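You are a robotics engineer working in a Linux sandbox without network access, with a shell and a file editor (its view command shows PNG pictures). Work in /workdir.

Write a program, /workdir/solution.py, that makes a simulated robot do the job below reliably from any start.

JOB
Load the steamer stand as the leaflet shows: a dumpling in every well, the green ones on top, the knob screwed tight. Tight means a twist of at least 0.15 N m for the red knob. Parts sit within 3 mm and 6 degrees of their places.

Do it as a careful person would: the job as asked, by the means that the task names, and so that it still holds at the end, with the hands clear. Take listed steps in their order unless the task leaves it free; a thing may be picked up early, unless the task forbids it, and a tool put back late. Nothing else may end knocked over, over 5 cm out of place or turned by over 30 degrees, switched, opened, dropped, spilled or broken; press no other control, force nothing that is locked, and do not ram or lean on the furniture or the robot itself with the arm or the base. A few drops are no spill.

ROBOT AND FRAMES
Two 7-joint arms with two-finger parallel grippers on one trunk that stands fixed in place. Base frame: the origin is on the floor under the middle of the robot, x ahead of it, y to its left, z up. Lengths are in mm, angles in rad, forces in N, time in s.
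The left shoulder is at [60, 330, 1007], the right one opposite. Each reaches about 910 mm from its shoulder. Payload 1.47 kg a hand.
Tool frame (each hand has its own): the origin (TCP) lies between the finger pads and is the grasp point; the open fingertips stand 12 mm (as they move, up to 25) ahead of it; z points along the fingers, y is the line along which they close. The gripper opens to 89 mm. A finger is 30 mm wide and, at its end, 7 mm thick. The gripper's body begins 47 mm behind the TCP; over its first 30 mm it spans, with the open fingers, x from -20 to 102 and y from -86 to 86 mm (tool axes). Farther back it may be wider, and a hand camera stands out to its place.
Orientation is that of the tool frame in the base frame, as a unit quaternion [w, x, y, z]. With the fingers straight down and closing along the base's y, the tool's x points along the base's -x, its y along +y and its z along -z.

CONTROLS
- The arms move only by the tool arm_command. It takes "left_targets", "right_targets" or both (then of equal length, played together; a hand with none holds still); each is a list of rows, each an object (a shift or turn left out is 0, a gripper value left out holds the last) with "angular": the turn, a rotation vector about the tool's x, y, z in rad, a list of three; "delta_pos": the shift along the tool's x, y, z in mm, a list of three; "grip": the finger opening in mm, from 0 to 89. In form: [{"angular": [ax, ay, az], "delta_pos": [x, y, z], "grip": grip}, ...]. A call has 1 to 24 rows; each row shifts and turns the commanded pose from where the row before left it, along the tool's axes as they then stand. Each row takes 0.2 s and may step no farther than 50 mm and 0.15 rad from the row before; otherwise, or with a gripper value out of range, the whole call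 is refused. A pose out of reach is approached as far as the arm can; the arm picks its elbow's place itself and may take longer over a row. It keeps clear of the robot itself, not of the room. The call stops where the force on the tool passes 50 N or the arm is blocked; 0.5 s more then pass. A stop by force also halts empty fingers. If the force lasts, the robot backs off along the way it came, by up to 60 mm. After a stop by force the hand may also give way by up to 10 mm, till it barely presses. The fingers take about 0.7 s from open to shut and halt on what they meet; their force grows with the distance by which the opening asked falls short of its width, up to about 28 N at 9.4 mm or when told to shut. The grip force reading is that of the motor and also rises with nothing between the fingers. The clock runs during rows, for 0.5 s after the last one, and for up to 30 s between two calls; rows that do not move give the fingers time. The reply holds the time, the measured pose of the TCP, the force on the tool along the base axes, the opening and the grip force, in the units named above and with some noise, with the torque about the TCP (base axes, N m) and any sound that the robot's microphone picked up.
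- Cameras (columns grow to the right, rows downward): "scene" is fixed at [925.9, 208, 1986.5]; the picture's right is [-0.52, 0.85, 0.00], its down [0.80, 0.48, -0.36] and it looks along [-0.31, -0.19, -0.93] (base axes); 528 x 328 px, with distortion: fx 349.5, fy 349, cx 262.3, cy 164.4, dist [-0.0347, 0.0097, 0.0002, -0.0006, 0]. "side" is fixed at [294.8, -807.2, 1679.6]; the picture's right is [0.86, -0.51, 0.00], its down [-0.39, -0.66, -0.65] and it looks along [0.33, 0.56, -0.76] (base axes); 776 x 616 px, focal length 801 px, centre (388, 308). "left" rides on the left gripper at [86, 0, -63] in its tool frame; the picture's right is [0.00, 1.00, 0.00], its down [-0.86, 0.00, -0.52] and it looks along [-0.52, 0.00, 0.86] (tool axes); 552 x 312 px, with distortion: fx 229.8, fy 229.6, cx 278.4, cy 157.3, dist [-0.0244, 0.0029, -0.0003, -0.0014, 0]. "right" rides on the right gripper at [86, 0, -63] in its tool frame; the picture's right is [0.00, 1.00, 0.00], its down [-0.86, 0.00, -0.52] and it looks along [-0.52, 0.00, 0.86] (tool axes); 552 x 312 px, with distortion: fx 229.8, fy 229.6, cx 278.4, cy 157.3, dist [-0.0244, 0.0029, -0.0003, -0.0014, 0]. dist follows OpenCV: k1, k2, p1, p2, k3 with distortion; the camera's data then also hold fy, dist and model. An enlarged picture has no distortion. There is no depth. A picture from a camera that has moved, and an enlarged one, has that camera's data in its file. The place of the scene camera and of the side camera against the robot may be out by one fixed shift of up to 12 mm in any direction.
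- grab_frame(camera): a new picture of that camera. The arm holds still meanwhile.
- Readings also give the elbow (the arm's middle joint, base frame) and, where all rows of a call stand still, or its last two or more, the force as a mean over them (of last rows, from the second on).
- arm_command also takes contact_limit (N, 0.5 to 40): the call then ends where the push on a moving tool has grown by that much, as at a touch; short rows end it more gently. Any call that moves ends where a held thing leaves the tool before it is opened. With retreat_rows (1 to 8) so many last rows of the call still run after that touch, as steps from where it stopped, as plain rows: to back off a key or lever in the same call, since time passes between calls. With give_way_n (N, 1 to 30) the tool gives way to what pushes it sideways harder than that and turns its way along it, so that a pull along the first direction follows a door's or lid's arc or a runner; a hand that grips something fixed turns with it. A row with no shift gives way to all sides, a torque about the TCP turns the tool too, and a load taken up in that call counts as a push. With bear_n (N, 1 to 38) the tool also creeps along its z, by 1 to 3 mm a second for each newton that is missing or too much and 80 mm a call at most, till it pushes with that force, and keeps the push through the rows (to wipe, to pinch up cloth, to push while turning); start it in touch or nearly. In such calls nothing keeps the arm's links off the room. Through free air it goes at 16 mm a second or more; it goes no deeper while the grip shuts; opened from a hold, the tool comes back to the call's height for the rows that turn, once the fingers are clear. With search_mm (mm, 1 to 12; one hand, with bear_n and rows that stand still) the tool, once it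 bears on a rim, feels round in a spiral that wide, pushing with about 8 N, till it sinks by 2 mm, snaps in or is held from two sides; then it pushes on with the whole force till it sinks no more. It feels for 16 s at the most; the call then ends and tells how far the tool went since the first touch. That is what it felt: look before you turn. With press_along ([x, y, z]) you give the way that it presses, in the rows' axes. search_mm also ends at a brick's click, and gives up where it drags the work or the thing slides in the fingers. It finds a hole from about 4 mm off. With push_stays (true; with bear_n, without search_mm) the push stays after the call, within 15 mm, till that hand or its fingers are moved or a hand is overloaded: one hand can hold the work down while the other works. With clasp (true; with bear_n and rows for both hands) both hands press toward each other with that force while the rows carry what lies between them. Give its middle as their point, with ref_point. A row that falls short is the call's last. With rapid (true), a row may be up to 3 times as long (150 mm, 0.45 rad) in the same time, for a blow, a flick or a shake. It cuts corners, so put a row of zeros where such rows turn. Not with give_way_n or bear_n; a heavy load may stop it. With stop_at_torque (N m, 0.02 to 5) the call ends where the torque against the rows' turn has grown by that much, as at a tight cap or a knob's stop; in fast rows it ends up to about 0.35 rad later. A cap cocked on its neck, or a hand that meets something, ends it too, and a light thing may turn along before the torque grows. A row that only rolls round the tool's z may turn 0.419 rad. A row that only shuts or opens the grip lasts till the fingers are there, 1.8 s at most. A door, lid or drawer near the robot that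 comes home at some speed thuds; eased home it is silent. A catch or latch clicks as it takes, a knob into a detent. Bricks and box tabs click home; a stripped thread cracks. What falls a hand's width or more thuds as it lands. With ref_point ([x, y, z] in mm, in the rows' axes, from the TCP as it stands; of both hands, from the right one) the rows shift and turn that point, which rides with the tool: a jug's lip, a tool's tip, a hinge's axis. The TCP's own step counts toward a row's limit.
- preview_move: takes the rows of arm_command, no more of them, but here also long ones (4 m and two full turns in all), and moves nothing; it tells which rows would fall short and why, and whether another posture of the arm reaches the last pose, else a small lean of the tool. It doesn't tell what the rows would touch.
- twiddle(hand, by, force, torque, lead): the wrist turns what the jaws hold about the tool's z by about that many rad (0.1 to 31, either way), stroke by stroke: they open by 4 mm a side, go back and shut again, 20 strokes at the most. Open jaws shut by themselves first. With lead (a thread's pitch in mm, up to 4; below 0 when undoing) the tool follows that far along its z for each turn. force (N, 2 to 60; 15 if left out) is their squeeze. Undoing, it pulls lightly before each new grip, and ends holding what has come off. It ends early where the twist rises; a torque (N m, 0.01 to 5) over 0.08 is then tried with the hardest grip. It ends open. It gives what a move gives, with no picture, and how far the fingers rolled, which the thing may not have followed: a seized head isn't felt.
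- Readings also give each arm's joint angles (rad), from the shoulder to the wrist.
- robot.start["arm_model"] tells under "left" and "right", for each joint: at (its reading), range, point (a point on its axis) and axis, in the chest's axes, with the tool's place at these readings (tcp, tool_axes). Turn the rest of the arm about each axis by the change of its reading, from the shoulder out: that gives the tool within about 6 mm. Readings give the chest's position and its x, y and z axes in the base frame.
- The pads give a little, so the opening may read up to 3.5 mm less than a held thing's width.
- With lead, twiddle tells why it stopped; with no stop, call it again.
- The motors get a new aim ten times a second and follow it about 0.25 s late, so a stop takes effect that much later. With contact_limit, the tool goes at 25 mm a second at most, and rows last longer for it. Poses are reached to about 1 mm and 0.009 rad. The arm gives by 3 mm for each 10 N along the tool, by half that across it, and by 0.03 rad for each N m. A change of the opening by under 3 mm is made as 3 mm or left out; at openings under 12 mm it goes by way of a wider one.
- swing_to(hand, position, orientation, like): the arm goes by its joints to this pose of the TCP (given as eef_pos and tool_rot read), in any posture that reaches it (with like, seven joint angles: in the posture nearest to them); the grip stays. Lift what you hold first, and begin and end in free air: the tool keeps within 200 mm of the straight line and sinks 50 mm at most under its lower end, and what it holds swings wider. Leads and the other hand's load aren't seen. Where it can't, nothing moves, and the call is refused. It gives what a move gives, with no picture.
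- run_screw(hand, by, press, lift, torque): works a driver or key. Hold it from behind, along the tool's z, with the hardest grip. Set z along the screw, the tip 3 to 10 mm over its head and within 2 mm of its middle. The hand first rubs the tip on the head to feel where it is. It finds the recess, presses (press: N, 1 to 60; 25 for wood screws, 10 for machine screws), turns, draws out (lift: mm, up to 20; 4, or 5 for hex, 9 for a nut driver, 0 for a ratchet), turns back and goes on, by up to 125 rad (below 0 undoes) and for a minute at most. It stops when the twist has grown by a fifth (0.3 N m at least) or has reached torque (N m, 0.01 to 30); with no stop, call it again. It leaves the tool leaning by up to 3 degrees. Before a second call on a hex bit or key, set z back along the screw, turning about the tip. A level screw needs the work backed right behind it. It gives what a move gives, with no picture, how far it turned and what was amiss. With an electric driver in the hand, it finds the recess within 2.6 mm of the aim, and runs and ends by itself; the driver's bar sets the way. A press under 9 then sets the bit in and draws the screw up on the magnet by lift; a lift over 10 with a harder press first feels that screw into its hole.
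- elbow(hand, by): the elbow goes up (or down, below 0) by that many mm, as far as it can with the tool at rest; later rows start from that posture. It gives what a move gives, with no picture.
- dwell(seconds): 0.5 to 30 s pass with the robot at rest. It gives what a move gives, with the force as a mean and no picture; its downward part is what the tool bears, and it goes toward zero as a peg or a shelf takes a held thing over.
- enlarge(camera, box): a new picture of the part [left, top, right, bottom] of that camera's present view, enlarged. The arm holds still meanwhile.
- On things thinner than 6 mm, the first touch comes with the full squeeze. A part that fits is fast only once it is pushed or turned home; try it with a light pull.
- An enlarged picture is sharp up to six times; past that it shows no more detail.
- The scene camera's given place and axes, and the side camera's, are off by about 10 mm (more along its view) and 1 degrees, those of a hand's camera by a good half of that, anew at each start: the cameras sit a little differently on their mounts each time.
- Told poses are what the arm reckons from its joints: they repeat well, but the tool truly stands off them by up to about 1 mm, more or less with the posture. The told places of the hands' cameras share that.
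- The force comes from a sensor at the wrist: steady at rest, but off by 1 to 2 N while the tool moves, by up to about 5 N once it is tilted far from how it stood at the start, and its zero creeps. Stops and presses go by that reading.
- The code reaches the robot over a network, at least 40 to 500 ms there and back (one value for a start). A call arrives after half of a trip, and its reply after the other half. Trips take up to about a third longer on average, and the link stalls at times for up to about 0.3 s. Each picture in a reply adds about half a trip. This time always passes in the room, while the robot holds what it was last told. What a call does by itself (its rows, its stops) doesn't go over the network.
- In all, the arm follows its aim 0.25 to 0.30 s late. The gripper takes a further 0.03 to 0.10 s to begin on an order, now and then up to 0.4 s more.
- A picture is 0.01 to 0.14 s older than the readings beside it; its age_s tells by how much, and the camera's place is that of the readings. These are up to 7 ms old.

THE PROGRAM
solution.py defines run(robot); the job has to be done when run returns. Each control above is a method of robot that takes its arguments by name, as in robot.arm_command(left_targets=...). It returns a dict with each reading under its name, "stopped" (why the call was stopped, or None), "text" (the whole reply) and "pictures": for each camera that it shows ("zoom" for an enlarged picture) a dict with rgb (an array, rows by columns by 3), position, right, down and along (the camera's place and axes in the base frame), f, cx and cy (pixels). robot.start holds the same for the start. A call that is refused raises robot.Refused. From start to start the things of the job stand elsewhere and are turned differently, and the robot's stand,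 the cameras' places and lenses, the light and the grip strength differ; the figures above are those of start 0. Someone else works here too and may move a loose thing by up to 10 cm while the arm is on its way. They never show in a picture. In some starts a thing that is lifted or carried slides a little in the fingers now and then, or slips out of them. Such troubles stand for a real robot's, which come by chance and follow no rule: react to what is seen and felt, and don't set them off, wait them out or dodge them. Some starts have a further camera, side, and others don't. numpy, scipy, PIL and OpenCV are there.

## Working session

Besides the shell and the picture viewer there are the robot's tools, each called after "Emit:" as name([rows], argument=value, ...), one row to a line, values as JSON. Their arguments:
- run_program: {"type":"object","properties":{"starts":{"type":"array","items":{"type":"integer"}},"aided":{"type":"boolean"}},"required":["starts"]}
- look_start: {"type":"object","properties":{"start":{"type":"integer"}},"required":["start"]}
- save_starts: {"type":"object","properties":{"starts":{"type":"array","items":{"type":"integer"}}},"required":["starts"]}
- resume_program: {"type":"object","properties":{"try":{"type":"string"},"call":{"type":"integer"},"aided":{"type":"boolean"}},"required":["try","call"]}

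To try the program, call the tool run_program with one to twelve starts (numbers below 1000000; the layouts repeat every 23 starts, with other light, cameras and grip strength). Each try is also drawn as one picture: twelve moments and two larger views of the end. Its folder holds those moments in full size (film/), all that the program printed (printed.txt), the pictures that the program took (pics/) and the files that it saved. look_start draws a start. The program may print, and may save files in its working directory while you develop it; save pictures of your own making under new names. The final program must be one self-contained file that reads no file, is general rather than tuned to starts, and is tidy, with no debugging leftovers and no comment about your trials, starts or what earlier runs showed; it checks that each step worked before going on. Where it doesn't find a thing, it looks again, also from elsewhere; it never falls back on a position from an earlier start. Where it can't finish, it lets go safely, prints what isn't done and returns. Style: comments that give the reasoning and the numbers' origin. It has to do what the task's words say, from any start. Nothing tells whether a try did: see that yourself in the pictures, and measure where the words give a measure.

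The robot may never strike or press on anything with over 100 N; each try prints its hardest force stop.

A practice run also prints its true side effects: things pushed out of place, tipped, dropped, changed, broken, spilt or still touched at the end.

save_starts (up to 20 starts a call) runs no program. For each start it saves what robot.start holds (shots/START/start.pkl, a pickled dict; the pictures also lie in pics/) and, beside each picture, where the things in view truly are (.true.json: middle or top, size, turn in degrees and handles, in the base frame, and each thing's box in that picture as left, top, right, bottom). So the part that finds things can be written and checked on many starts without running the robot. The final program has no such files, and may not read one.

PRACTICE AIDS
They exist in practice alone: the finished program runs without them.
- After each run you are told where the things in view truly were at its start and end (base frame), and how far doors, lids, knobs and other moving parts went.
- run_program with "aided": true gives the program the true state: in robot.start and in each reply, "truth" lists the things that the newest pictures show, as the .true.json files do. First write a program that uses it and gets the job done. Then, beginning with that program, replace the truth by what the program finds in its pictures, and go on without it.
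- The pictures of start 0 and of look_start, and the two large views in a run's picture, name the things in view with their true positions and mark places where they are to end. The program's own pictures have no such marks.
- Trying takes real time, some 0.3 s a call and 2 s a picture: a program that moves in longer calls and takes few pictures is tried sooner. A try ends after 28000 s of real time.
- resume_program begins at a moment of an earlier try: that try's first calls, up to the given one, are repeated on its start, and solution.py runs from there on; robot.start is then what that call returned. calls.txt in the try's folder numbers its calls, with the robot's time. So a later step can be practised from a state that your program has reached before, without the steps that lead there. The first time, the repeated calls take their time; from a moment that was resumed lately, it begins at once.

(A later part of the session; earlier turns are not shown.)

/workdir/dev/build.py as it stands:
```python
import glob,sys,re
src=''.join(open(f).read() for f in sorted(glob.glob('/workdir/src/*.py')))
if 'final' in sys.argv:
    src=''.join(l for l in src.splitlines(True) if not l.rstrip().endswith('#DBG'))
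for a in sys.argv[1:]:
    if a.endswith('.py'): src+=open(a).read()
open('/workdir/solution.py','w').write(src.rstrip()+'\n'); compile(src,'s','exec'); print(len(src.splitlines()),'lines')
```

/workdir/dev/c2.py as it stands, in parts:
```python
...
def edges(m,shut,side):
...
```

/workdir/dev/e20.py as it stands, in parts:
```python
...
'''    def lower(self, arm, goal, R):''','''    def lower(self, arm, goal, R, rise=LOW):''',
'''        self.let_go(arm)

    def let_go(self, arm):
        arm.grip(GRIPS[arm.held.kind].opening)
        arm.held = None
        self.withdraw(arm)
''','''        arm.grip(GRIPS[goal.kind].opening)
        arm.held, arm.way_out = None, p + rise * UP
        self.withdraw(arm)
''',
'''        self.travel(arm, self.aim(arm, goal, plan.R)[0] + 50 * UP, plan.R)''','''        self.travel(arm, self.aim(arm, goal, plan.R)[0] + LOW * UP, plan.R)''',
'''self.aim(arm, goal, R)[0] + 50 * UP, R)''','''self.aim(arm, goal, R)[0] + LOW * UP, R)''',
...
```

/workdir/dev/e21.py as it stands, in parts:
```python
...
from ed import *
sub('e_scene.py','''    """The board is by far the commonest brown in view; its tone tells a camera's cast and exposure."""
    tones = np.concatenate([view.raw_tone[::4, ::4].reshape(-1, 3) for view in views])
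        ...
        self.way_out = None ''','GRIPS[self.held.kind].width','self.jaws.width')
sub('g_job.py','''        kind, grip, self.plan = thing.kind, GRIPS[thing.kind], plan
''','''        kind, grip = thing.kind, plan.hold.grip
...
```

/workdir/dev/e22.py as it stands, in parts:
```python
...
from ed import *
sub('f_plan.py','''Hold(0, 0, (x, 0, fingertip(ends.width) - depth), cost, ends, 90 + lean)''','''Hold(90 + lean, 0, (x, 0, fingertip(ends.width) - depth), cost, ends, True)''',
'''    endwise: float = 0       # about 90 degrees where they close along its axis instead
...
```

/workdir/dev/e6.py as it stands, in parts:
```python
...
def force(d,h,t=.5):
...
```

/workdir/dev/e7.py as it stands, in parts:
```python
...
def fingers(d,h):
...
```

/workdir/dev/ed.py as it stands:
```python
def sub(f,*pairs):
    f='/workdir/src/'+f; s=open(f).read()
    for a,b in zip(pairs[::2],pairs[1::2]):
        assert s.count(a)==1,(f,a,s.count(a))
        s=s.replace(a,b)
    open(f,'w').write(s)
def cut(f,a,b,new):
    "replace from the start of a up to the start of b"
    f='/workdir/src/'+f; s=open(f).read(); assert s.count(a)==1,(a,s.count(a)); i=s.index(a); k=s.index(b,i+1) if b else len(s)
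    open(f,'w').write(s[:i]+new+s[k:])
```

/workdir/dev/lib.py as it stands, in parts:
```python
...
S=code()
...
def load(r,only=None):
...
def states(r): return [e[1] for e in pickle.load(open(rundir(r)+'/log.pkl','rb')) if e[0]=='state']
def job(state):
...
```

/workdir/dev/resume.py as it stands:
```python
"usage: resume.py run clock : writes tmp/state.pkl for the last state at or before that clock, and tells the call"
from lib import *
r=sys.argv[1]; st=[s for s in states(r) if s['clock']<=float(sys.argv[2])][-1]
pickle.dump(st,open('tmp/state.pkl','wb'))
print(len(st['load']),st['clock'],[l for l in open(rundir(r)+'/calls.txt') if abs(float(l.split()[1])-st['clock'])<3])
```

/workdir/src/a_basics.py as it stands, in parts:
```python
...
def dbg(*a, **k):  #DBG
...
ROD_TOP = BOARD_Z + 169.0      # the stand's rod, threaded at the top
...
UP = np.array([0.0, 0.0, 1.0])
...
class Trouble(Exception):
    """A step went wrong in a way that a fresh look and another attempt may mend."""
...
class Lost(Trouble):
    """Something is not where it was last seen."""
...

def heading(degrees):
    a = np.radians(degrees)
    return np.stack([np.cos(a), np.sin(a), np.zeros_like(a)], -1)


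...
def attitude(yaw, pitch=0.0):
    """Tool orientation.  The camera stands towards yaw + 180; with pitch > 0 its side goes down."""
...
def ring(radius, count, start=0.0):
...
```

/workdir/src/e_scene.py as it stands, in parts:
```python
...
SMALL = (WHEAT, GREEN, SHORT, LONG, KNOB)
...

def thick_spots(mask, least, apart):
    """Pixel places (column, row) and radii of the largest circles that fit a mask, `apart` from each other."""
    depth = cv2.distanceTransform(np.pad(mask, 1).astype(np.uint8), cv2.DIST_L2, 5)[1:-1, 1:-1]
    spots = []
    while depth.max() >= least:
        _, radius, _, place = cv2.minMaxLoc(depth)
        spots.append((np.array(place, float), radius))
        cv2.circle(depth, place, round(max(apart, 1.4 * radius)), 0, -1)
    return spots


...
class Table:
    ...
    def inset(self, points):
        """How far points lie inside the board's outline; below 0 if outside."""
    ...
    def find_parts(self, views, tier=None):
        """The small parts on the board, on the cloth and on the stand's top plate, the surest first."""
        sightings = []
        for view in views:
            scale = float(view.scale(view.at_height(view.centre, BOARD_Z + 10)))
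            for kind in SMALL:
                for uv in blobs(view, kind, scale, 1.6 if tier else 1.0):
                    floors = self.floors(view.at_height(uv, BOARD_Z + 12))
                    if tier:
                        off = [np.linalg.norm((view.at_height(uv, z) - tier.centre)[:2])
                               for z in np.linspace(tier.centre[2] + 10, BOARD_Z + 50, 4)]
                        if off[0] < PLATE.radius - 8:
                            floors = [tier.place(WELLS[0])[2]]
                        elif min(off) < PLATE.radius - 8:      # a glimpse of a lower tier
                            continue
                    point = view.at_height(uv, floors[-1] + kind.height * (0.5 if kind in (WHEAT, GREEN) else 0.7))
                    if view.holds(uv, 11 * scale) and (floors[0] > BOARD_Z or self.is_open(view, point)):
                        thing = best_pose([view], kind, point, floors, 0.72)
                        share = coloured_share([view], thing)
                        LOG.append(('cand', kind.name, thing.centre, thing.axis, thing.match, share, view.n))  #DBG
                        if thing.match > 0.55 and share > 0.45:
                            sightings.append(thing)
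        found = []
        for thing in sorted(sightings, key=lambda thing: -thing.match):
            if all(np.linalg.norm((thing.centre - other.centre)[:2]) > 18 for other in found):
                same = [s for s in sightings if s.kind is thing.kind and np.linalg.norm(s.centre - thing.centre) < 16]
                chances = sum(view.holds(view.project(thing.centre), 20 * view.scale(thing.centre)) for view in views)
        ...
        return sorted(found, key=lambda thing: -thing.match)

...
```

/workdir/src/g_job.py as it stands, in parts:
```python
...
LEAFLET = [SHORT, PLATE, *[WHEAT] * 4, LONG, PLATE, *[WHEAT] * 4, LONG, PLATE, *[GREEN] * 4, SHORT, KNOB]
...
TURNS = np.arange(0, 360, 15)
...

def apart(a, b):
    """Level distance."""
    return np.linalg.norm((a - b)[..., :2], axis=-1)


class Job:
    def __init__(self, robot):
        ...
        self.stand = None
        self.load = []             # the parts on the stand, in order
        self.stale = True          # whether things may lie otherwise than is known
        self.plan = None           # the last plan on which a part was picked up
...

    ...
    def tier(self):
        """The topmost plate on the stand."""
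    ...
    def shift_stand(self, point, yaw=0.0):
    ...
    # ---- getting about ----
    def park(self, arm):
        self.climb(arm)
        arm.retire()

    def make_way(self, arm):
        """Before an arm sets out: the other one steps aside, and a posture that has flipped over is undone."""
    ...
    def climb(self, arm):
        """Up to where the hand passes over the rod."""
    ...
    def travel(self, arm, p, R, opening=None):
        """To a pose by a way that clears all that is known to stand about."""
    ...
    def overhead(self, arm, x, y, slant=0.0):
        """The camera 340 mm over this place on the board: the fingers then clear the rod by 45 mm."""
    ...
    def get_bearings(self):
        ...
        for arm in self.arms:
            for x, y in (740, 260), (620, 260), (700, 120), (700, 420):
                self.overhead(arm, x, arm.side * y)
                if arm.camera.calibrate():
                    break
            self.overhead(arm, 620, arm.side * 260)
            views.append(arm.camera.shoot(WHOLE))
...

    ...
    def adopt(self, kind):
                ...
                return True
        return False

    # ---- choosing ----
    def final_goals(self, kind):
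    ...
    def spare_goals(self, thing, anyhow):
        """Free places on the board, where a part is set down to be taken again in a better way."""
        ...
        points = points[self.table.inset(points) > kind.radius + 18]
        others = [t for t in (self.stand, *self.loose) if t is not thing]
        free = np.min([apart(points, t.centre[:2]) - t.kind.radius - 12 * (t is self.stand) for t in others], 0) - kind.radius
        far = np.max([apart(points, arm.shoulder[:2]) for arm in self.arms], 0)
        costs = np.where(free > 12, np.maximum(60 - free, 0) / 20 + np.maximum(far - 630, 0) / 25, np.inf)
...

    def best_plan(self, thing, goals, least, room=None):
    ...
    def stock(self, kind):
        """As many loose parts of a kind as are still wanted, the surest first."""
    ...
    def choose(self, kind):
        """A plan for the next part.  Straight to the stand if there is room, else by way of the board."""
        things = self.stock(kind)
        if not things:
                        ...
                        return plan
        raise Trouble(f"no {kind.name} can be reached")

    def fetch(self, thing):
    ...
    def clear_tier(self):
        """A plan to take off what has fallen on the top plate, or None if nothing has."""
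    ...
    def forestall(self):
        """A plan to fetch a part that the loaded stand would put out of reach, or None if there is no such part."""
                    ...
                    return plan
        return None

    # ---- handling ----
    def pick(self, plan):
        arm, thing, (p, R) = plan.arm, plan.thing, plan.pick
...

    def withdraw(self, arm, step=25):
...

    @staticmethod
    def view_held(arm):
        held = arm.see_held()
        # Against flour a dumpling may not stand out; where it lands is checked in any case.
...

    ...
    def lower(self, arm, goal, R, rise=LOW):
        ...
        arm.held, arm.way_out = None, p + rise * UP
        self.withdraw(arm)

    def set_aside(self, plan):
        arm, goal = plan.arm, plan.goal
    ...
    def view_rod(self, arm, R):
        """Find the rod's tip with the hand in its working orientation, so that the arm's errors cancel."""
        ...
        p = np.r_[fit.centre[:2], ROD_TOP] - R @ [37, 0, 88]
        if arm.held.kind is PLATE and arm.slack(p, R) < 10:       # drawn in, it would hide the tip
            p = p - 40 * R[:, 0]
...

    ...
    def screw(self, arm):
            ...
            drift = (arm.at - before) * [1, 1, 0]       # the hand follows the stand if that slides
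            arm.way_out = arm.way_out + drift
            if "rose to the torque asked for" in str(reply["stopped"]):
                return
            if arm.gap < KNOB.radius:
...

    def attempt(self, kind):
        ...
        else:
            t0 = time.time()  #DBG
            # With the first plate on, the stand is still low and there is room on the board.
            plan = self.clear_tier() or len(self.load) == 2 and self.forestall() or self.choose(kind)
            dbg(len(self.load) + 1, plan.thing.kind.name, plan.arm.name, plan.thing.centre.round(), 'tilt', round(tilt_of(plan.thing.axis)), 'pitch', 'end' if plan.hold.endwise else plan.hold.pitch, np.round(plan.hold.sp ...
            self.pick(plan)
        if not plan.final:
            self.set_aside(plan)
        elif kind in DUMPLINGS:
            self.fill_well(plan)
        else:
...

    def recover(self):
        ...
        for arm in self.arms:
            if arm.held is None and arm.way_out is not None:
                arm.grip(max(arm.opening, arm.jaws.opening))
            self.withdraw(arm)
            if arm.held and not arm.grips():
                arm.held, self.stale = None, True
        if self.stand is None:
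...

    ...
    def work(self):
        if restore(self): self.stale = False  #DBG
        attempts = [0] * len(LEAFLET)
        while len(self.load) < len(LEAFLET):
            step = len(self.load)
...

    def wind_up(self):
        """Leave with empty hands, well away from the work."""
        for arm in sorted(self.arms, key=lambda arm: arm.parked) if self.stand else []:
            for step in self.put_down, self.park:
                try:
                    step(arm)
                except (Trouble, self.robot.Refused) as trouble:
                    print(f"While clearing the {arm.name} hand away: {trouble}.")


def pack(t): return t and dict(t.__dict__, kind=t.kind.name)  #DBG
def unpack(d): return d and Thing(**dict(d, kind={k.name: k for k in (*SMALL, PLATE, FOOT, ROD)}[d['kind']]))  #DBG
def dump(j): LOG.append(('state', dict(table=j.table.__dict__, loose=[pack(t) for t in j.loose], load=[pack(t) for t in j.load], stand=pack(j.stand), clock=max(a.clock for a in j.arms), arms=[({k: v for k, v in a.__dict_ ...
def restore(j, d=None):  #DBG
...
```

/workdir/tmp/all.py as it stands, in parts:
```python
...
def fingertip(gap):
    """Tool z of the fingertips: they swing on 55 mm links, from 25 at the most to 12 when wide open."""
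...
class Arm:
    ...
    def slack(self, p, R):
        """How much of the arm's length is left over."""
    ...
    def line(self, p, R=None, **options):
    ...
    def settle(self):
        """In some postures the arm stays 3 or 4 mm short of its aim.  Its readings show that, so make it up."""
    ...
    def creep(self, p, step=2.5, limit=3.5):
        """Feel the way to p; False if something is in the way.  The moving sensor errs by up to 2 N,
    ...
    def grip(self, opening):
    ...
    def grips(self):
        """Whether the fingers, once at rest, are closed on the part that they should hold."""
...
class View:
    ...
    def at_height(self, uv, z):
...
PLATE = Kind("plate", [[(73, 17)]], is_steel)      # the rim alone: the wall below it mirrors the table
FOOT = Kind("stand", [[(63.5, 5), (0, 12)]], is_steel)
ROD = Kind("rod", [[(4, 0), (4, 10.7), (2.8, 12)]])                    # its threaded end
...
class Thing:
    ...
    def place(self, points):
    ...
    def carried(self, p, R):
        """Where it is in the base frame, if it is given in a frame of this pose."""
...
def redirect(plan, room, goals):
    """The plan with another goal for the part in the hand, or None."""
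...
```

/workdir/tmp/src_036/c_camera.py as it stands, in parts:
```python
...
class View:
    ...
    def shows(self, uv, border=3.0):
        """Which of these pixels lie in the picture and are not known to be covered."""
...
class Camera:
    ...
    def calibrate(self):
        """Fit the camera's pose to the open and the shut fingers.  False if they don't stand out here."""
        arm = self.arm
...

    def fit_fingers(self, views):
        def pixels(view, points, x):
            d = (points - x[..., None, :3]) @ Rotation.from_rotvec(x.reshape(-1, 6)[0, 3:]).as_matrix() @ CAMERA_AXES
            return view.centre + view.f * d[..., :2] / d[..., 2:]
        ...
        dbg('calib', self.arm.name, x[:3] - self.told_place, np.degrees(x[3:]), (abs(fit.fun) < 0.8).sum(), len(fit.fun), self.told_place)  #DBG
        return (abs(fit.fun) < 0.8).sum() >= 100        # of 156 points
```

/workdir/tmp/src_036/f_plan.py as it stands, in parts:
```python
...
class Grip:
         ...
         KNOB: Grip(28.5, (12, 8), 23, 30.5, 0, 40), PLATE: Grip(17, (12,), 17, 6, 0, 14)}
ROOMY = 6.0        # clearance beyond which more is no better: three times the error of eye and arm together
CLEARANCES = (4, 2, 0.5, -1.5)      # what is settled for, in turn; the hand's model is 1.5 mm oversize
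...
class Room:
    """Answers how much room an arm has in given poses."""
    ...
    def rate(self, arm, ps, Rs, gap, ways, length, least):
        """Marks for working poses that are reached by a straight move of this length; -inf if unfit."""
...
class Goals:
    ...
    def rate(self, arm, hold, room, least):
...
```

```bash
cd /workdir && cat > tmp/e.py <<'E'
import sys; sys.path.insert(0,'dev')
from ed import *
sub('g_job.py','''        self.load = []             # the parts on the stand, in order
''','''        self.home = None           # the stand in its own place, while it has been carried aside
        self.load = []             # the parts on the stand, in order
''',
'''        others = [t for t in (self.stand, *self.loose) if t is not thing]
        free = np.min([apart(points, t.centre[:2]) - t.kind.radius - 12 * (t is self.stand) for t in others], 0) - kind.radius
''','''        others = [t for t in (self.stand, self.home or self.stand, *self.loose) if t is not thing]
        free = np.min([apart(points, t.centre[:2]) - t.kind.radius - 12 * (t.kind is FOOT) for t in others], 0) - kind.radius
''',
'''        """A plan for the next part.  Straight to the stand if there is room, else by way of the board."""
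''','''        """A plan for the next part, or None.  Straight to the stand if there is room, else by way of the board."""
''',
'''        raise Trouble(f"no {kind.name} can be reached")
''','''        return None
''',
'''    # ---- handling ----
''','''    def next_plan(self, kind):
        """What to pick up next; None if the stand has to be carried aside or back first."""
        if self.home:
            things = [t for other in SMALL for t in self.stock(other)
                      if other is kind and not t.moves or apart(t.centre, self.home.centre) < PLATE.radius + other.radius]
            return next(filter(None, map(self.fetch, things)), None)
        # With the first plate on, the stand is still low and there is room on the board.
        return self.clear_tier() or len(self.load) == 2 and self.forestall() or self.choose(kind)

    # ---- carrying the stand aside, for a part that has rolled against it ----
    def rod_grasp(self, shift):
        """The arm and its pose to carry the stand this far by the rod's tip, or None."""
        p = np.r_[self.stand.centre[:2], ROD_TOP + fingertip(ROD_GRIP.width) - ROD_GRIP.bites[0]]
        room, Rs, ways = self.room(), attitude(TURNS), np.tile(-UP, (len(TURNS), 1))
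        marks = np.array([sum(room.rate(arm, np.tile(q, (len(Rs), 1)), Rs, ROD_GRIP.opening, ways, 20, 1)
                              for q in (p, p + shift)) for arm in self.arms])
        i, j = np.unravel_index(marks.argmax(), marks.shape)
        return (self.arms[i], p, Rs[j]) if marks[i, j] > -np.inf else None

    def carry_stand(self, place):
        grasp = self.rod_grasp((place - self.stand.centre) * [1, 1, 0])
        if not grasp:
            raise Lost("the stand's rod can't be reached")
        arm, p, R = grasp
        arm.jaws = ROD_GRIP
        self.make_way(arm)
        self.view_rod(arm, R)
        p[:2] = self.stand.centre[:2]
        self.travel(arm, p + 20 * UP, R, ROD_GRIP.opening)
        arm.settle()
        self.stale = True
        try:
            free = arm.force[2]
            if arm.creep(p):
                arm.grip(ROD_GRIP.closed)
            if abs(arm.gap - ROD_GRIP.width) > 3:
                raise Lost("the fingers missed the rod")
            # 5 mm up, of which the arm's give takes 2, and in short legs: dragged by its tip, it would tip over.
            end = np.r_[place[:2], p[2]]
            for q in np.linspace(p, end, math.ceil(apart(p, end) / 15) + 1):
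                arm.line(q + 5 * UP, step=5, rest=3)
                dbg('  carry', arm.at, arm.force, arm.gap)  #DBG
                if free - arm.force[2] < 2:
                    raise Lost("the stand does not hang in the fingers")
            arm.line(end, step=2, rest=2)
        finally:
            arm.way_out = arm.p + 20 * UP
            self.shift_stand(arm.p)
        arm.grip(ROD_GRIP.opening)
        self.withdraw(arm)

    def make_room(self, kind):
        """Carry the stand to the nearest free place from which it lets the hand at a part of this kind."""
        for shift in (shift for length in (50, 90, 130) for shift in self.rng.permutation(ring(length, 12))):
            way = np.linspace(self.stand.centre, self.stand.centre + shift, 14)
            if self.table.inset(way[-1]) > PLATE.radius and self.rod_grasp(shift) and all(
                    apart(way, t.centre).min() >= min(apart(way[0], t.centre), PLATE.radius + t.kind.radius + 5)
                    for t in self.loose):
                moved = [t.carried(shift, np.eye(3)) for t in (self.stand, *self.load)]
                for thing in self.stock(kind):
                    room = Room(self.table, moved + [t for t in self.loose if t is not thing])
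                    if self.best_plan(thing, self.spare_goals(thing, True), 4, room):
                        dbg('make room', shift, thing.centre)  #DBG
                        self.home, thing.moves = self.stand, 0
                        return self.carry_stand(way[-1])
        for thing in self.stock(kind):
            thing.sure = kind is PLATE
        raise Lost(f"no {kind.name} can be reached")

    def put_stand_back(self):
        if self.home and apart(self.home.centre, self.stand.centre) > 10:
            self.carry_stand(self.home.centre)
        self.home = None

    # ---- handling ----
''',
'''        if arm.held.kind is PLATE and arm.slack(p, R) < 10:''','''        if arm.held and arm.held.kind is PLATE and arm.slack(p, R) < 10:''',
'''        else:
            t0 = time.time()  #DBG
            # With the first plate on, the stand is still low and there is room on the board.
            plan = self.clear_tier() or len(self.load) == 2 and self.forestall() or self.choose(kind)
''','''        elif plan := self.next_plan(kind):
''',
''', 'plan', round(time.time() - t0, 1))  #DBG
            self.pick(plan)
''',''')  #DBG
            self.pick(plan)
        else:
            return self.put_stand_back() if self.home else self.make_room(kind)
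''')
cut('g_job.py','''    def wind_up(self):''','''

def pack(t)''','''    def wind_up(self):
        """Leave the stand in its place, and the hands empty and well away from the work."""
        arms = sorted(self.arms, key=lambda arm: arm.parked) if self.stand else []
        for step, *arguments in [*product([self.put_down], arms), [self.put_stand_back], *product([self.park], arms)]:
            try:
                step(*arguments)
            except (Trouble, self.robot.Refused) as trouble:
                print(f"While clearing away: {trouble}.")
''')
sub('f_plan.py','''ROOMY = 6.0 ''','''ROD_GRIP = Grip(ROD.height, (14,), 0, 7.5, 0, 24)
ROOMY = 6.0 ''')
sub('g_job.py','''    def park(self, arm):
        self.climb(arm)
''','''    def park(self, arm):
        self.let_go(arm)
        self.climb(arm)
''',
'''            if arm.held is None and arm.way_out is not None:
                arm.grip(max(arm.opening, arm.jaws.opening))
            self.withdraw(arm)
            if arm.held and not arm.grips():
''','''            self.let_go(arm)
            if arm.held and not arm.grips():
''',
'''    @staticmethod
    def view_held(arm):
''','''    def let_go(self, arm):
        """Draw back from work that was broken off, taking nothing along but a part that is known to be held."""
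        if arm.held is None and arm.way_out is not None:
            arm.grip(max(arm.opening, arm.jaws.opening))
        self.withdraw(arm)

    @staticmethod
    def view_held(arm):
''',
'''        self.withdraw(arm)
        if arm.held:
            plan = redirect''','''        self.let_go(arm)
        if arm.held:
            plan = redirect''')
E
python3 tmp/e.py && python3 dev/build.py && grep -n "^12 \|^11 \|Step 12" runs/038_start137/dbg.txt | head -4 | cut -c1-150; python3 dev/resume.py 038_start137 950
cat > dev/m1.py <<'E'
from lib import *
import time
j=job([s for s in states('038_start137') if len(s['load'])==11][-1])
print([s['clock'] for s in states('038_start137') if len(s['load'])==11][:8])
j.carry_stand=lambda p: print('carry',p)
t=time.time(); j.make_room(S.WHEAT); print(time.time()-t)
E
python3 dev/m1.py; grep -n -B3 -A8 "^[0-9]* 92[0-9]\.[0-9] s dwell" runs/038_start132/calls.txt | head -20
```

```text
2198 lines
172:11 wheat dumpling left [561. 131. 783.] tilt 159 pitch -135 [ 7.   0.  19.4] ('aside', array([570., 125., 792.]), 85) mark -11.4 clock 1095.4 plan
182:11 wheat dumpling left [568. 130. 789.] tilt 73 pitch 60 [ 0.   0.  17.4] ('aside', array([570., 125., 788.]), 28) mark -7.1 clock 1258.8 plan 20.
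192:11 wheat dumpling right [569. 136. 784.] tilt 0 pitch 0 [ 5.   0.  24.4] ('final', np.float64(867.5), 0) mark -1.1 clock 1313.3 plan 13.8
202:!!! Step 12: no wheat dumpling can be reached.
5 911.5 ['609 908.8 s arm_command\n', '610 909.9 s arm_command\n', '611 911.5 s arm_command\n', '612 911.6 s enlarge\n', '613 913.9 s arm_command\n']
[1342.9, 1342.9, 1342.9, 1342.9, 1342.9, 1342.9, 1342.9, 1342.9]
carry [648.66  34.08 775.  ]
2.083474636077881
```

```bash
cd /workdir && cat > tmp/e.py <<'E'
import sys; sys.path.insert(0,'dev')
from ed import *
sub('g_job.py','''        if arm.held:
            plan = redirect(self.plan, self.room(), self.spare_goals(self.plan.thing, True))
''','''        if arm.held:
            self.make_way(arm)
            plan = redirect(self.plan, self.room(), self.spare_goals(self.plan.thing, True))
''')
E
python3 tmp/e.py && python3 dev/build.py; python3 dev/resume.py 038_start137 1343; awk '$2>905 && $2<935' runs/038_start132/calls.txt | tr '\n' ';'
```

```text
2199 lines
11 1342.9 ['876 1340.1 s arm_command\n', '877 1341.2 s arm_command\n', '878 1342.9 s arm_command\n', '879 1343.0 s enlarge\n']
604 907.3 s arm_command;605 908.8 s arm_command;606 909.9 s dwell;607 910.9 s arm_command;608 912.5 s arm_command;609 914.5 s arm_command;610 916.5 s arm_command;611 918.6 s arm_command;612 919.5 s elbow;613 920.9 s swing_to;614 922.3 s arm_command;615 926.3 s arm_command;616 926.4 s enlarge;617 926.5 s enlarge;618 928.5 s arm_command;619 928.5 s enlarge;620 928.7 s enlarge;621 930.7 s arm_command;622 930.8 s enlarge;623 930.9 s enlarge;624 932.7 s arm_command;625 932.8 s enlarge;626 934.8 s arm_command;627 934.9 s enlarge;
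```

Emit:
resume_program(try="038_start137", call=879, aided=true)

```text
start 137: the program ran to its end; ended at 2245 s after 502 calls; force stops 0; side effects: none; picture: runs/039_start137/film.png
truly, at the start (base frame, mm): steamer stand middle [624.0, -8.0, 853.0], turned -90.0 degrees; short spacer middle [550.0, -120.0, 780.0], turned 68.0 degrees; steamer plate middle [642.0, 534.0, 777.0], turned 156.0 degrees; wheat dumpling middle [676.0, -199.0, 783.0], turned 73.0 degrees; wheat dumpling middle [605.0, -339.0, 783.0], turned 71.0 degrees; wheat dumpling middle [499.0, -185.0, 783.0], turned -66.0 degrees; wheat dumpling middle [672.0, -266.0, 783.0], turned 137.0 degrees; long spacer middle [497.0, 103.0, 788.0], turned 57.0 degrees; steamer plate middle [561.0, 304.0, 777.0], turned -70.0 degrees; wheat dumpling middle [595.0, -401.0, 783.0], turned 9.0 degrees; wheat dumpling middle [506.0, -269.0, 783.0], turned 179.0 degrees; wheat dumpling middle [675.0, -335.0, 783.0], turned -145.0 degrees; wheat dumpling middle [709.0, -419.0, 783.0], turned -91.0 degrees; long spacer middle [491.0, -35.0, 788.0], turned 113.0 degrees; steamer plate middle [645.0, 156.0, 777.0], turned -50.0 degrees; spinach dumpling middle [565.0, -275.0, 783.0], turned 158.0 degrees
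truly, at the end (base frame, mm): steamer stand middle [624.0, -7.0, 853.0], turned -96.0 degrees; short spacer middle [624.0, -7.0, 914.0], turned 105.0 degrees; steamer plate middle [624.0, -7.0, 903.0], turned 81.0 degrees; wheat dumpling middle [600.0, 26.0, 821.0], turned -56.0 degrees; wheat dumpling middle [658.0, 17.0, 867.0], turned 90.0 degrees; wheat dumpling middle [598.0, 28.0, 867.0], turned -138.0 degrees; wheat dumpling middle [591.0, -32.0, 821.0], turned 157.0 degrees; long spacer middle [624.0, -7.0, 876.0], turned 52.0 degrees; steamer plate middle [624.0, -7.0, 857.0], turned -99.0 degrees; wheat dumpling middle [650.0, -42.0, 821.0], turned 59.0 degrees; wheat dumpling middle [659.0, 18.0, 821.0], turned 78.0 degrees; wheat dumpling middle [590.0, -33.0, 867.0], turned -14.0 degrees; wheat dumpling middle [649.0, -41.0, 867.0], turned -58.0 degrees; long spacer middle [625.0, -7.0, 830.0], turned 106.0 degrees; steamer plate middle [625.0, -8.0, 811.0], turned -99.0 degrees; spinach dumpling middle [650.0, -41.0, 913.0], turned -173.0 degrees
The stand is loaded and its knob is tight.
real 1105
```

```bash
cd /workdir && grep -v "poses\|settle\|lead" runs/039_start137/dbg.txt | head -34 | cut -c1-170
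```

```text
make room [-43.3  25.    0. ] [679.35 -63.08 783.32]
  rim [-0.07 -1.57  0.18] 0.99 <[ 0.14 -2.15  0.68] 0 -93.0>
  rod [0.29 0.99 0.01] 0.82 [623.43 -10.17 932.01]
  carry [622.6 -10.5 949.6] [  0.3  -0.9 -10.9] 7.3
  carry [611.7  -4.1 950.2] [  0.2  -0.8 -11.5] 7.3
  carry [601.2   2.5 950.2] [  0.4  -0.9 -12.7] 7.3
  carry [590.5   9.  950.2] [  0.2  -1.3 -12.3] 7.3
  carry [579.9  16.  950.3] [  0.1  -0.7 -12.5] 7.3
survey [580.03  16.46 775.  ] 20 [('wheat', [0.71]), ('green', [0.94, 0.95, 0.9, 0.81]), ('short', [0.94]), ('long ', [0.88]), ('knob', [0.99]), ('plate', [62.0])]
12 wheat dumpling right [679. -63. 783.] tilt 161 pitch 120 [ 0.   0.  20.4] ('aside', array([570., 170., 789.]), 71) mark -9.6 clock 1453.3
  hover [0.21 0.99 0.  ] 0.83 <[ 0.55 -0.09  0.32] 159 49.0>
  grip 35.1 2.4 err [ 0.08 -0.02 -0.02]
  held [-2.92  0.   22.33] moved [-1.16  0.    0.96] turn [ 0.13 -1.8   0.23] 0.67 35.1 <[ 1.1  -1.01  0.07] 69 -1.0>
  lowered [ 0.86 -0.08  0.52] [ 0.6 -0.9 -1.4]
  rim [ 0.38 -1.18  0.16] 0.98 <[-0.04 -2.09  0.66] 0 -93.0>
  rod [0.29 1.07 0.  ] 0.82 [580.25  15.99 932.  ]
  carry [580.1  15.5 949.9] [ 1.3 -0.2 -9.1] 7.3
  carry [591.7   9.6 950.1] [ -0.2  -0.9 -11.6] 7.3
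  carry [602.1   3.1 950.2] [  0.6  -1.7 -11.8] 7.3
  carry [613.7  -3.3 950.1] [  0.6  -1.3 -12.1] 7.3
  carry [624.2 -10.1 950.3] [ -0.1  -1.5 -11.6] 7.3
survey [625.73  -8.74 775.  ] 20 [('wheat', [1.0]), ('green', [0.95, 0.94, 0.9, 0.85]), ('short', [0.94]), ('long ', [0.88]), ('knob', [0.99]), ('plate', [62.0])]
  inspect wheat dumpling [571.08 170.11 788.53] tilt 70 -32 match 0.87 0.62 <[ 1.08 -0.89  0.53] 70 -5.0>
12 wheat dumpling left [571. 170. 789.] tilt 70 pitch -44 [ 0.   0.  24.4] ('aside', array([570., 125., 788.]), 28) mark -5.3 clock 1627.7
  hover [ 0.12 -0.2   0.  ] 0.91 <[ 1.2  -1.09  0.53] 70 -5.0>
  grip 35.1 2.9 err [1.06 0.35 0.42]
  held [ 4.26 -0.05 20.71] moved [ 0.11 -0.05  0.13] turn [ 0.27 -0.02  0.26] 0.68 35.1 <[ 0.65 -0.06  1.02] 28 -17.0>
  lowered [1.26 0.   1.03] [ 0.1  0.  -0.2]
  inspect wheat dumpling [555.85 134.43 783.5 ] tilt 0 0 match 0.86 0.84 <[-0.15 -0.57  0.5 ] 0 -3.0>
12 wheat dumpling left [556. 134. 784.] tilt 0 pitch 0 [-5.   0.  24.4] ('final', np.float64(867.5), 0) mark -0.7 clock 1700.6
  hover [-0.47 -0.32  0.  ] 0.81 <[-0.62 -0.89  0.5 ] 0 -3.0>
  grip 35.1 1.9 err [ 0.48 -0.04  0.4 ]
  vents 45.0 0
  vents 70.0 0
```

```bash
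cd /workdir && cat > tmp/e.py <<'E'
import sys; sys.path.insert(0,'dev')
from ed import *
sub('g_job.py','''            free = arm.force[2]
            if arm.creep(p):
                arm.grip(ROD_GRIP.closed)
''','''            free = arm.force[2]
            if arm.creep(p):
                arm.settle()
                arm.grip(ROD_GRIP.closed)
''','''            # 5 mm up, of which the arm's give takes 2, and in short legs: dragged by its tip, it would tip over.
''','''            # The arm gives 3 mm for 10 N, so 4.2 mm up it bears its payload at the most: all but a tenth of a
            # full stand.  The legs are short, because a stand that slid out and was dragged would tip over.
''','arm.line(q + 5 * UP, step=5, rest=3)','arm.line(q + 4.2 * UP, step=5, rest=3)',
'''        attempts = [0] * len(LEAFLET)
''','''        if (globals().get('RESUME') or {}).get('shift') is not None: self.home = self.stand; self.carry_stand(self.stand.centre + RESUME['shift'])  #DBG
        attempts = [0] * len(LEAFLET)
''')
E
python3 tmp/e.py && python3 dev/build.py; python3 dev/resume.py 036_start21 1640; python3 - <<'E'
import pickle,numpy as np
s=pickle.load(open('/workdir/tmp/state.pkl','rb')); s['shift']=np.array([-20.,128,0]); pickle.dump(s,open('/workdir/tmp/state.pkl','wb'))
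E
```

```text
2202 lines
19 1577.4 ['894 1574.5 s arm_command\n', '895 1575.8 s arm_command\n', '896 1577.4 s arm_command\n', '897 1578.8 s arm_command\n', '898 1580.1 s arm_command\n']
```

Emit:
resume_program(try="036_start21", call=896, aided=true)

```text
start 21: the program ran to its end; ended at 2079 s after 221 calls; force stops 0; side effects: none; picture: runs/040_start21/film.png
truly, at the start (base frame, mm): steamer stand middle [678.0, 40.0, 853.0], turned -90.0 degrees; short spacer middle [555.0, 59.0, 780.0], turned -133.0 degrees; steamer plate middle [643.0, 582.0, 777.0], turned 166.0 degrees; wheat dumpling middle [577.0, -211.0, 783.0], turned -140.0 degrees; wheat dumpling middle [659.0, -291.0, 783.0], turned 71.0 degrees; wheat dumpling middle [557.0, 141.0, 783.0], turned 149.0 degrees; wheat dumpling middle [792.0, -164.0, 779.0], turned -71.0 degrees; long spacer middle [663.0, -50.0, 788.0], turned 26.0 degrees; steamer plate middle [616.0, 352.0, 777.0], turned -70.0 degrees; wheat dumpling middle [721.0, -66.0, 783.0], turned 50.0 degrees; wheat dumpling middle [555.0, -55.0, 783.0], turned -121.0 degrees; wheat dumpling middle [571.0, -479.0, 774.0], turned 102.0 degrees; wheat dumpling middle [725.0, -178.0, 783.0], turned 178.0 degrees; long spacer middle [596.0, -108.0, 788.0], turned -119.0 degrees; steamer plate middle [700.0, 204.0, 777.0], turned -50.0 degrees; spinach dumpling middle [549.0, -284.0, 783.0], turned -64.0 degrees
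truly, at the end (base frame, mm): steamer stand middle [677.0, 41.0, 853.0], turned -96.0 degrees; steamer plate middle [677.0, 42.0, 903.0], turned 172.0 degrees; steamer plate middle [677.0, 42.0, 857.0], turned -97.0 degrees; wheat dumpling middle [703.0, 7.0, 821.0], turned 67.0 degrees; wheat dumpling middle [705.0, 8.0, 867.0], turned -107.0 degrees; steamer plate middle [677.0, 41.0, 811.0], turned -97.0 degrees; spinach dumpling middle [703.0, 8.0, 913.0], turned -76.0 degrees; spinach dumpling middle [652.0, 76.0, 913.0], turned -106.0 degrees; spinach dumpling middle [711.0, 68.0, 913.0], turned -67.0 degrees; spinach dumpling middle [643.0, 17.0, 913.0], turned 108.0 degrees; short spacer middle [677.0, 41.0, 914.0], turned -58.0 degrees; red knob middle [677.0, 41.0, 941.0], turned -62.0 degrees; round rolling board middle [710.0, -620.0, 777.0], turned -70.0 degrees; rolling pin middle [750.0, -832.0, 778.0], turned -4.0 degrees; steamer leaflet middle [925.0, -482.0, 893.0], turned -90.0 degrees
The stand is loaded and its knob is tight.
real 766
```

```bash
cd /workdir && grep -v "poses\|settle\|lead" runs/040_start21/dbg.txt | cut -c1-130 | head -48
```

```text
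  rim [0.64 1.46 0.09] 0.81 <[ 0.74  0.4  -0.41] 0 179.0>
  rod [-0.65 -0.72  0.  ] 0.84 [679.09  40.68 932.  ]
  carry [679.2  40.9 951.1] [-0.8  0.7 -4.2] 7.2
  carry [676.7  53.1 951.4] [ 0.6 -2.7 -5.6] 7.2
  carry [674.   67.8 951.2] [ 0.7 -2.5 -6. ] 7.2
  carry [671.7  82.  951.2] [ 0.3 -2.3 -5.3] 7.2
  carry [669.6  96.2 951.2] [-0.4 -2.4 -5.5] 7.2
  carry [667.5 110.8 951.2] [ 0.  -1.2 -5.7] 7.2
  carry [664.4 124.4 951.3] [ 0.4 -2.1 -5.8] 7.2
  carry [662.3 139.7 951.1] [ 0.3 -1.1 -5.8] 7.2
  carry [659.5 152.6 951.4] [ 0.  -2.  -5.7] 7.2
  carry [657.9 167.  951.2] [ 1.4 -1.7 -5.8] 7.2
survey [658.21 167.26 775.  ] 20 [('wheat', [0.5]), ('green', []), ('short', []), ('long ', []), ('knob', [1.0]), ('plate', [])]
  rim [0.26 0.94 0.06] 0.7 <[ 0.38  1.11 -0.44] 0 179.0>
  rod [-0.9  -0.96 -0.  ] 0.83 [657.48 167.15 932.  ]
  carry [657.9 167.2 951.4] [ 0.6  0.5 -4.4] 7.2
  carry [660.1 154.5 951.2] [-1.2  4.8 -4.4] 7.2
  carry [662.1 139.2 951.2] [-1.3  3.4 -5. ] 7.2
  carry [665.  124.7 951.2] [ 0.1  2.4 -5.7] 7.2
  carry [667.6 110.3 951.3] [ 0.5  2.7 -5.9] 7.2
  carry [669.7  96.1 951.4] [ 0.7  2.6 -5.7] 7.2
  carry [672.2  82.1 951.4] [-0.6  3.8 -5.6] 7.2
  carry [674.3  67.8 951.3] [-1.2  4.1 -5.7] 7.2
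  carry [677.   53.8 951.5] [-1.7  4.  -5.8] 7.2
  carry [678.9  39.4 951.5] [-1.1  4.2 -5.9] 7.2
survey [679.52  39.99 775.  ] 20 [('wheat', [0.5, 0.21]), ('green', []), ('short', []), ('long ', []), ('knob', [1.0]), ('plate', 
  inspect knob [570.01 -55.88 784.  ] tilt 0 0 match 0.99 0.88 <[ 0.01  0.12 -1.  ] 0 -65.0>
20 knob left [570. -56. 784.] tilt 0 pitch 0 [ 0.   0.  24.7] ('final', np.float64(943.0), 2) mark -2.8 clock 1793.9
  hover [ 0.52 -0.01  0.  ] 0.96 <[ 0.52  0.11 -1.  ] 0 -65.0>
  grip 31.6 28.2 err [-0.32 -0.21  0.62]
  rim [ 0.26 -0.41  0.06] 0.74 <[ 0.69  0.49 -0.44] 0 179.0>
  rod [-0.9  -0.51  0.01] 0.96 [678.79  38.97 932.01]
  held [ 0.58 -0.06 26.06] moved [ 0.39 -0.06 -0.73] turn [0.42 0.78 0.  ] 0.95 31.6 <[ 0.67 -0.39 -0.33] 2 -50.0>
   !! left stopped in row 13 (left hand): the force on the tool changed by as much as was asked; the commanded pose now l [] [677.
   !! left stopped in row 6 (left hand): the force on the tool changed by as much as was asked; the commanded pose now li [] [677.
  enter [0. 0.] True [ 0.2 -0.1 -5.3] [ 0.2  0.1 -0.1] [ 0.1 -0.8]
  down [ 0.2  -0.1   5.06] [ 0.2  0.1 -0.1]
  twiddle None [-1.11 -0.2  -3.48] 45.6 ['clock: 1975.4', 'fingers rolled: 19.024', 'strokes: 7']
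  twiddle None [-2.51  1.6  -6.58] 46.0 ['clock: 2041.6', 'fingers rolled: 15.708', 'strokes: 6']
  twiddle the twist at the wrist rose to the torque asked for [-2.71  1.8  -4.78] 46.0 ['clock: 2068.2', 'fingers rolled: 2.321', 
  seated [-1.88  1.5  -0.03] 0.62 tilt 0.0 yaw 43.7 <[ 0.24 -0.7  -1.03] 0 -62.0>
```

```bash
cd /workdir && cat > tmp/e.py <<'E'
import sys; sys.path.insert(0,'dev')
from ed import *
cut('g_job.py','''            # The arm gives 3 mm for 10 N, so 4.2''','''                dbg('  carry',''','''            # Just off the board.  A full stand is a little over the 14 N payload, so it slides on the rest of its weight.
            lift = 2
            while lift < 9 and free - arm.force[2] < 11:
                lift += 1
                arm.line(p + lift * UP, rest=3)
            end = np.r_[place[:2], p[2]]
            for q in np.linspace(p, end, math.ceil(apart(p, end) / 15) + 1):      # dragged by its tip, it would fall over
                arm.line(q + lift * UP, step=5, rest=3)
''')
sub('g_job.py','''            arm.way_out = arm.way_out + drift
''','''            arm.way_out = arm.way_out + drift
            self.shift_stand(self.stand.centre + drift)
''','''def apart(a, b):
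    """Level distance."""
    return np.linalg.norm((a - b)[..., :2], axis=-1)


''','')
sub('a_basics.py','''def heading(degrees):''','''def apart(a, b):
    """Level distance."""
    return np.linalg.norm((a - b)[..., :2], axis=-1)


def heading(degrees):''')
sub('e_scene.py','def thick_spots(mask, least, apart):','def thick_spots(mask, least, spacing):','that fit a mask, `apart` from each other."""','that fit a mask, at least `spacing` apart."""','round(max(apart, 1.4','round(max(spacing, 1.4',
'''                        off = [np.linalg.norm((view.at_height(uv, z) - tier.centre)[:2])
''','''                        off = [apart(view.at_height(uv, z), tier.centre)
''','if all(np.linalg.norm((thing.centre - other.centre)[:2]) > 18 for','if all(apart(thing.centre, other.centre) > 18 for')
E
python3 tmp/e.py && python3 dev/build.py; grep -h "^calib" runs/03[3-8]_*/dbg.txt | sed 's/.*\] \([0-9]*\) \([0-9]*\) \[.*/\1/' | sort -n | uniq -c | head -8 | tr '\n' ';'; for d in runs/03[3-8]_*; do n=$(grep -c "^calib" $d/dbg.txt); [ $n -gt 2 ] && echo $d $n; done; cat dev/build.py; python3 -c "import pyflakes" 
```

```text
2206 lines
      1 107;      1 109;      1 120;      2 121;      1 122;      5 123;      1 124;      6 125;runs/035_start110 14
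import glob,sys,re
src=''.join(open(f).read() for f in sorted(glob.glob('/workdir/src/*.py')))
if 'final' in sys.argv:
    src=''.join(l for l in src.splitlines(True) if not l.rstrip().endswith('#DBG'))
for a in sys.argv[1:]:
    if a.endswith('.py'): src+=open(a).read()
open('/workdir/solution.py','w').write(src.rstrip()+'\n'); compile(src,'s','exec'); print(len(src.splitlines()),'lines')Traceback (most recent call last):
  File "<string>", line 1, in <module>
    import pyflakes
ModuleNotFoundError: No module named 'pyflakes'
```

```bash
cd /workdir && cat > tmp/e.py <<'E'
import sys; sys.path.insert(0,'dev')
from ed import *
sub('g_job.py','''            for x, y in (740, 260), (620, 260), (700, 120), (700, 420):
                self.overhead(arm, x, arm.side * y)
                if arm.camera.calibrate():
                    break
''','''            for x, y, enough in (740, 260, 0.64), (620, 260, 0.64), (700, 120, 0.55), (700, 420, 0.45):
                self.overhead(arm, x, arm.side * y)       # each place gives the fingers another background
                if arm.camera.calibrate() >= enough:
                    break
            else:
                raise Lost(f"the {arm.name} camera does not see its fingers clearly")
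''')
sub('c_camera.py','''shut fingers.  False if they don't stand out here."""''','''shut fingers.  Returns the share of their outline that matches."""''',
'''    def fit_fingers(self, views):
''','''    def fit_fingers(self, views):
        """Each view comes with whether the fingers were shut, and which of them it shows."""
''',
'''< 12:
                return False
''','''< 12:
                return 0.0
''','''        return (abs(fit.fun) < 0.8).sum() >= 100        # of 156 points
''','''        return (abs(fit.fun) < 0.8).sum() / sum(len(edges[0]) for _, _, edges in views)
''')
E
python3 tmp/e.py && python3 dev/build.py; rm -rf runs/0[012]*/film
```

```text
2209 lines
```

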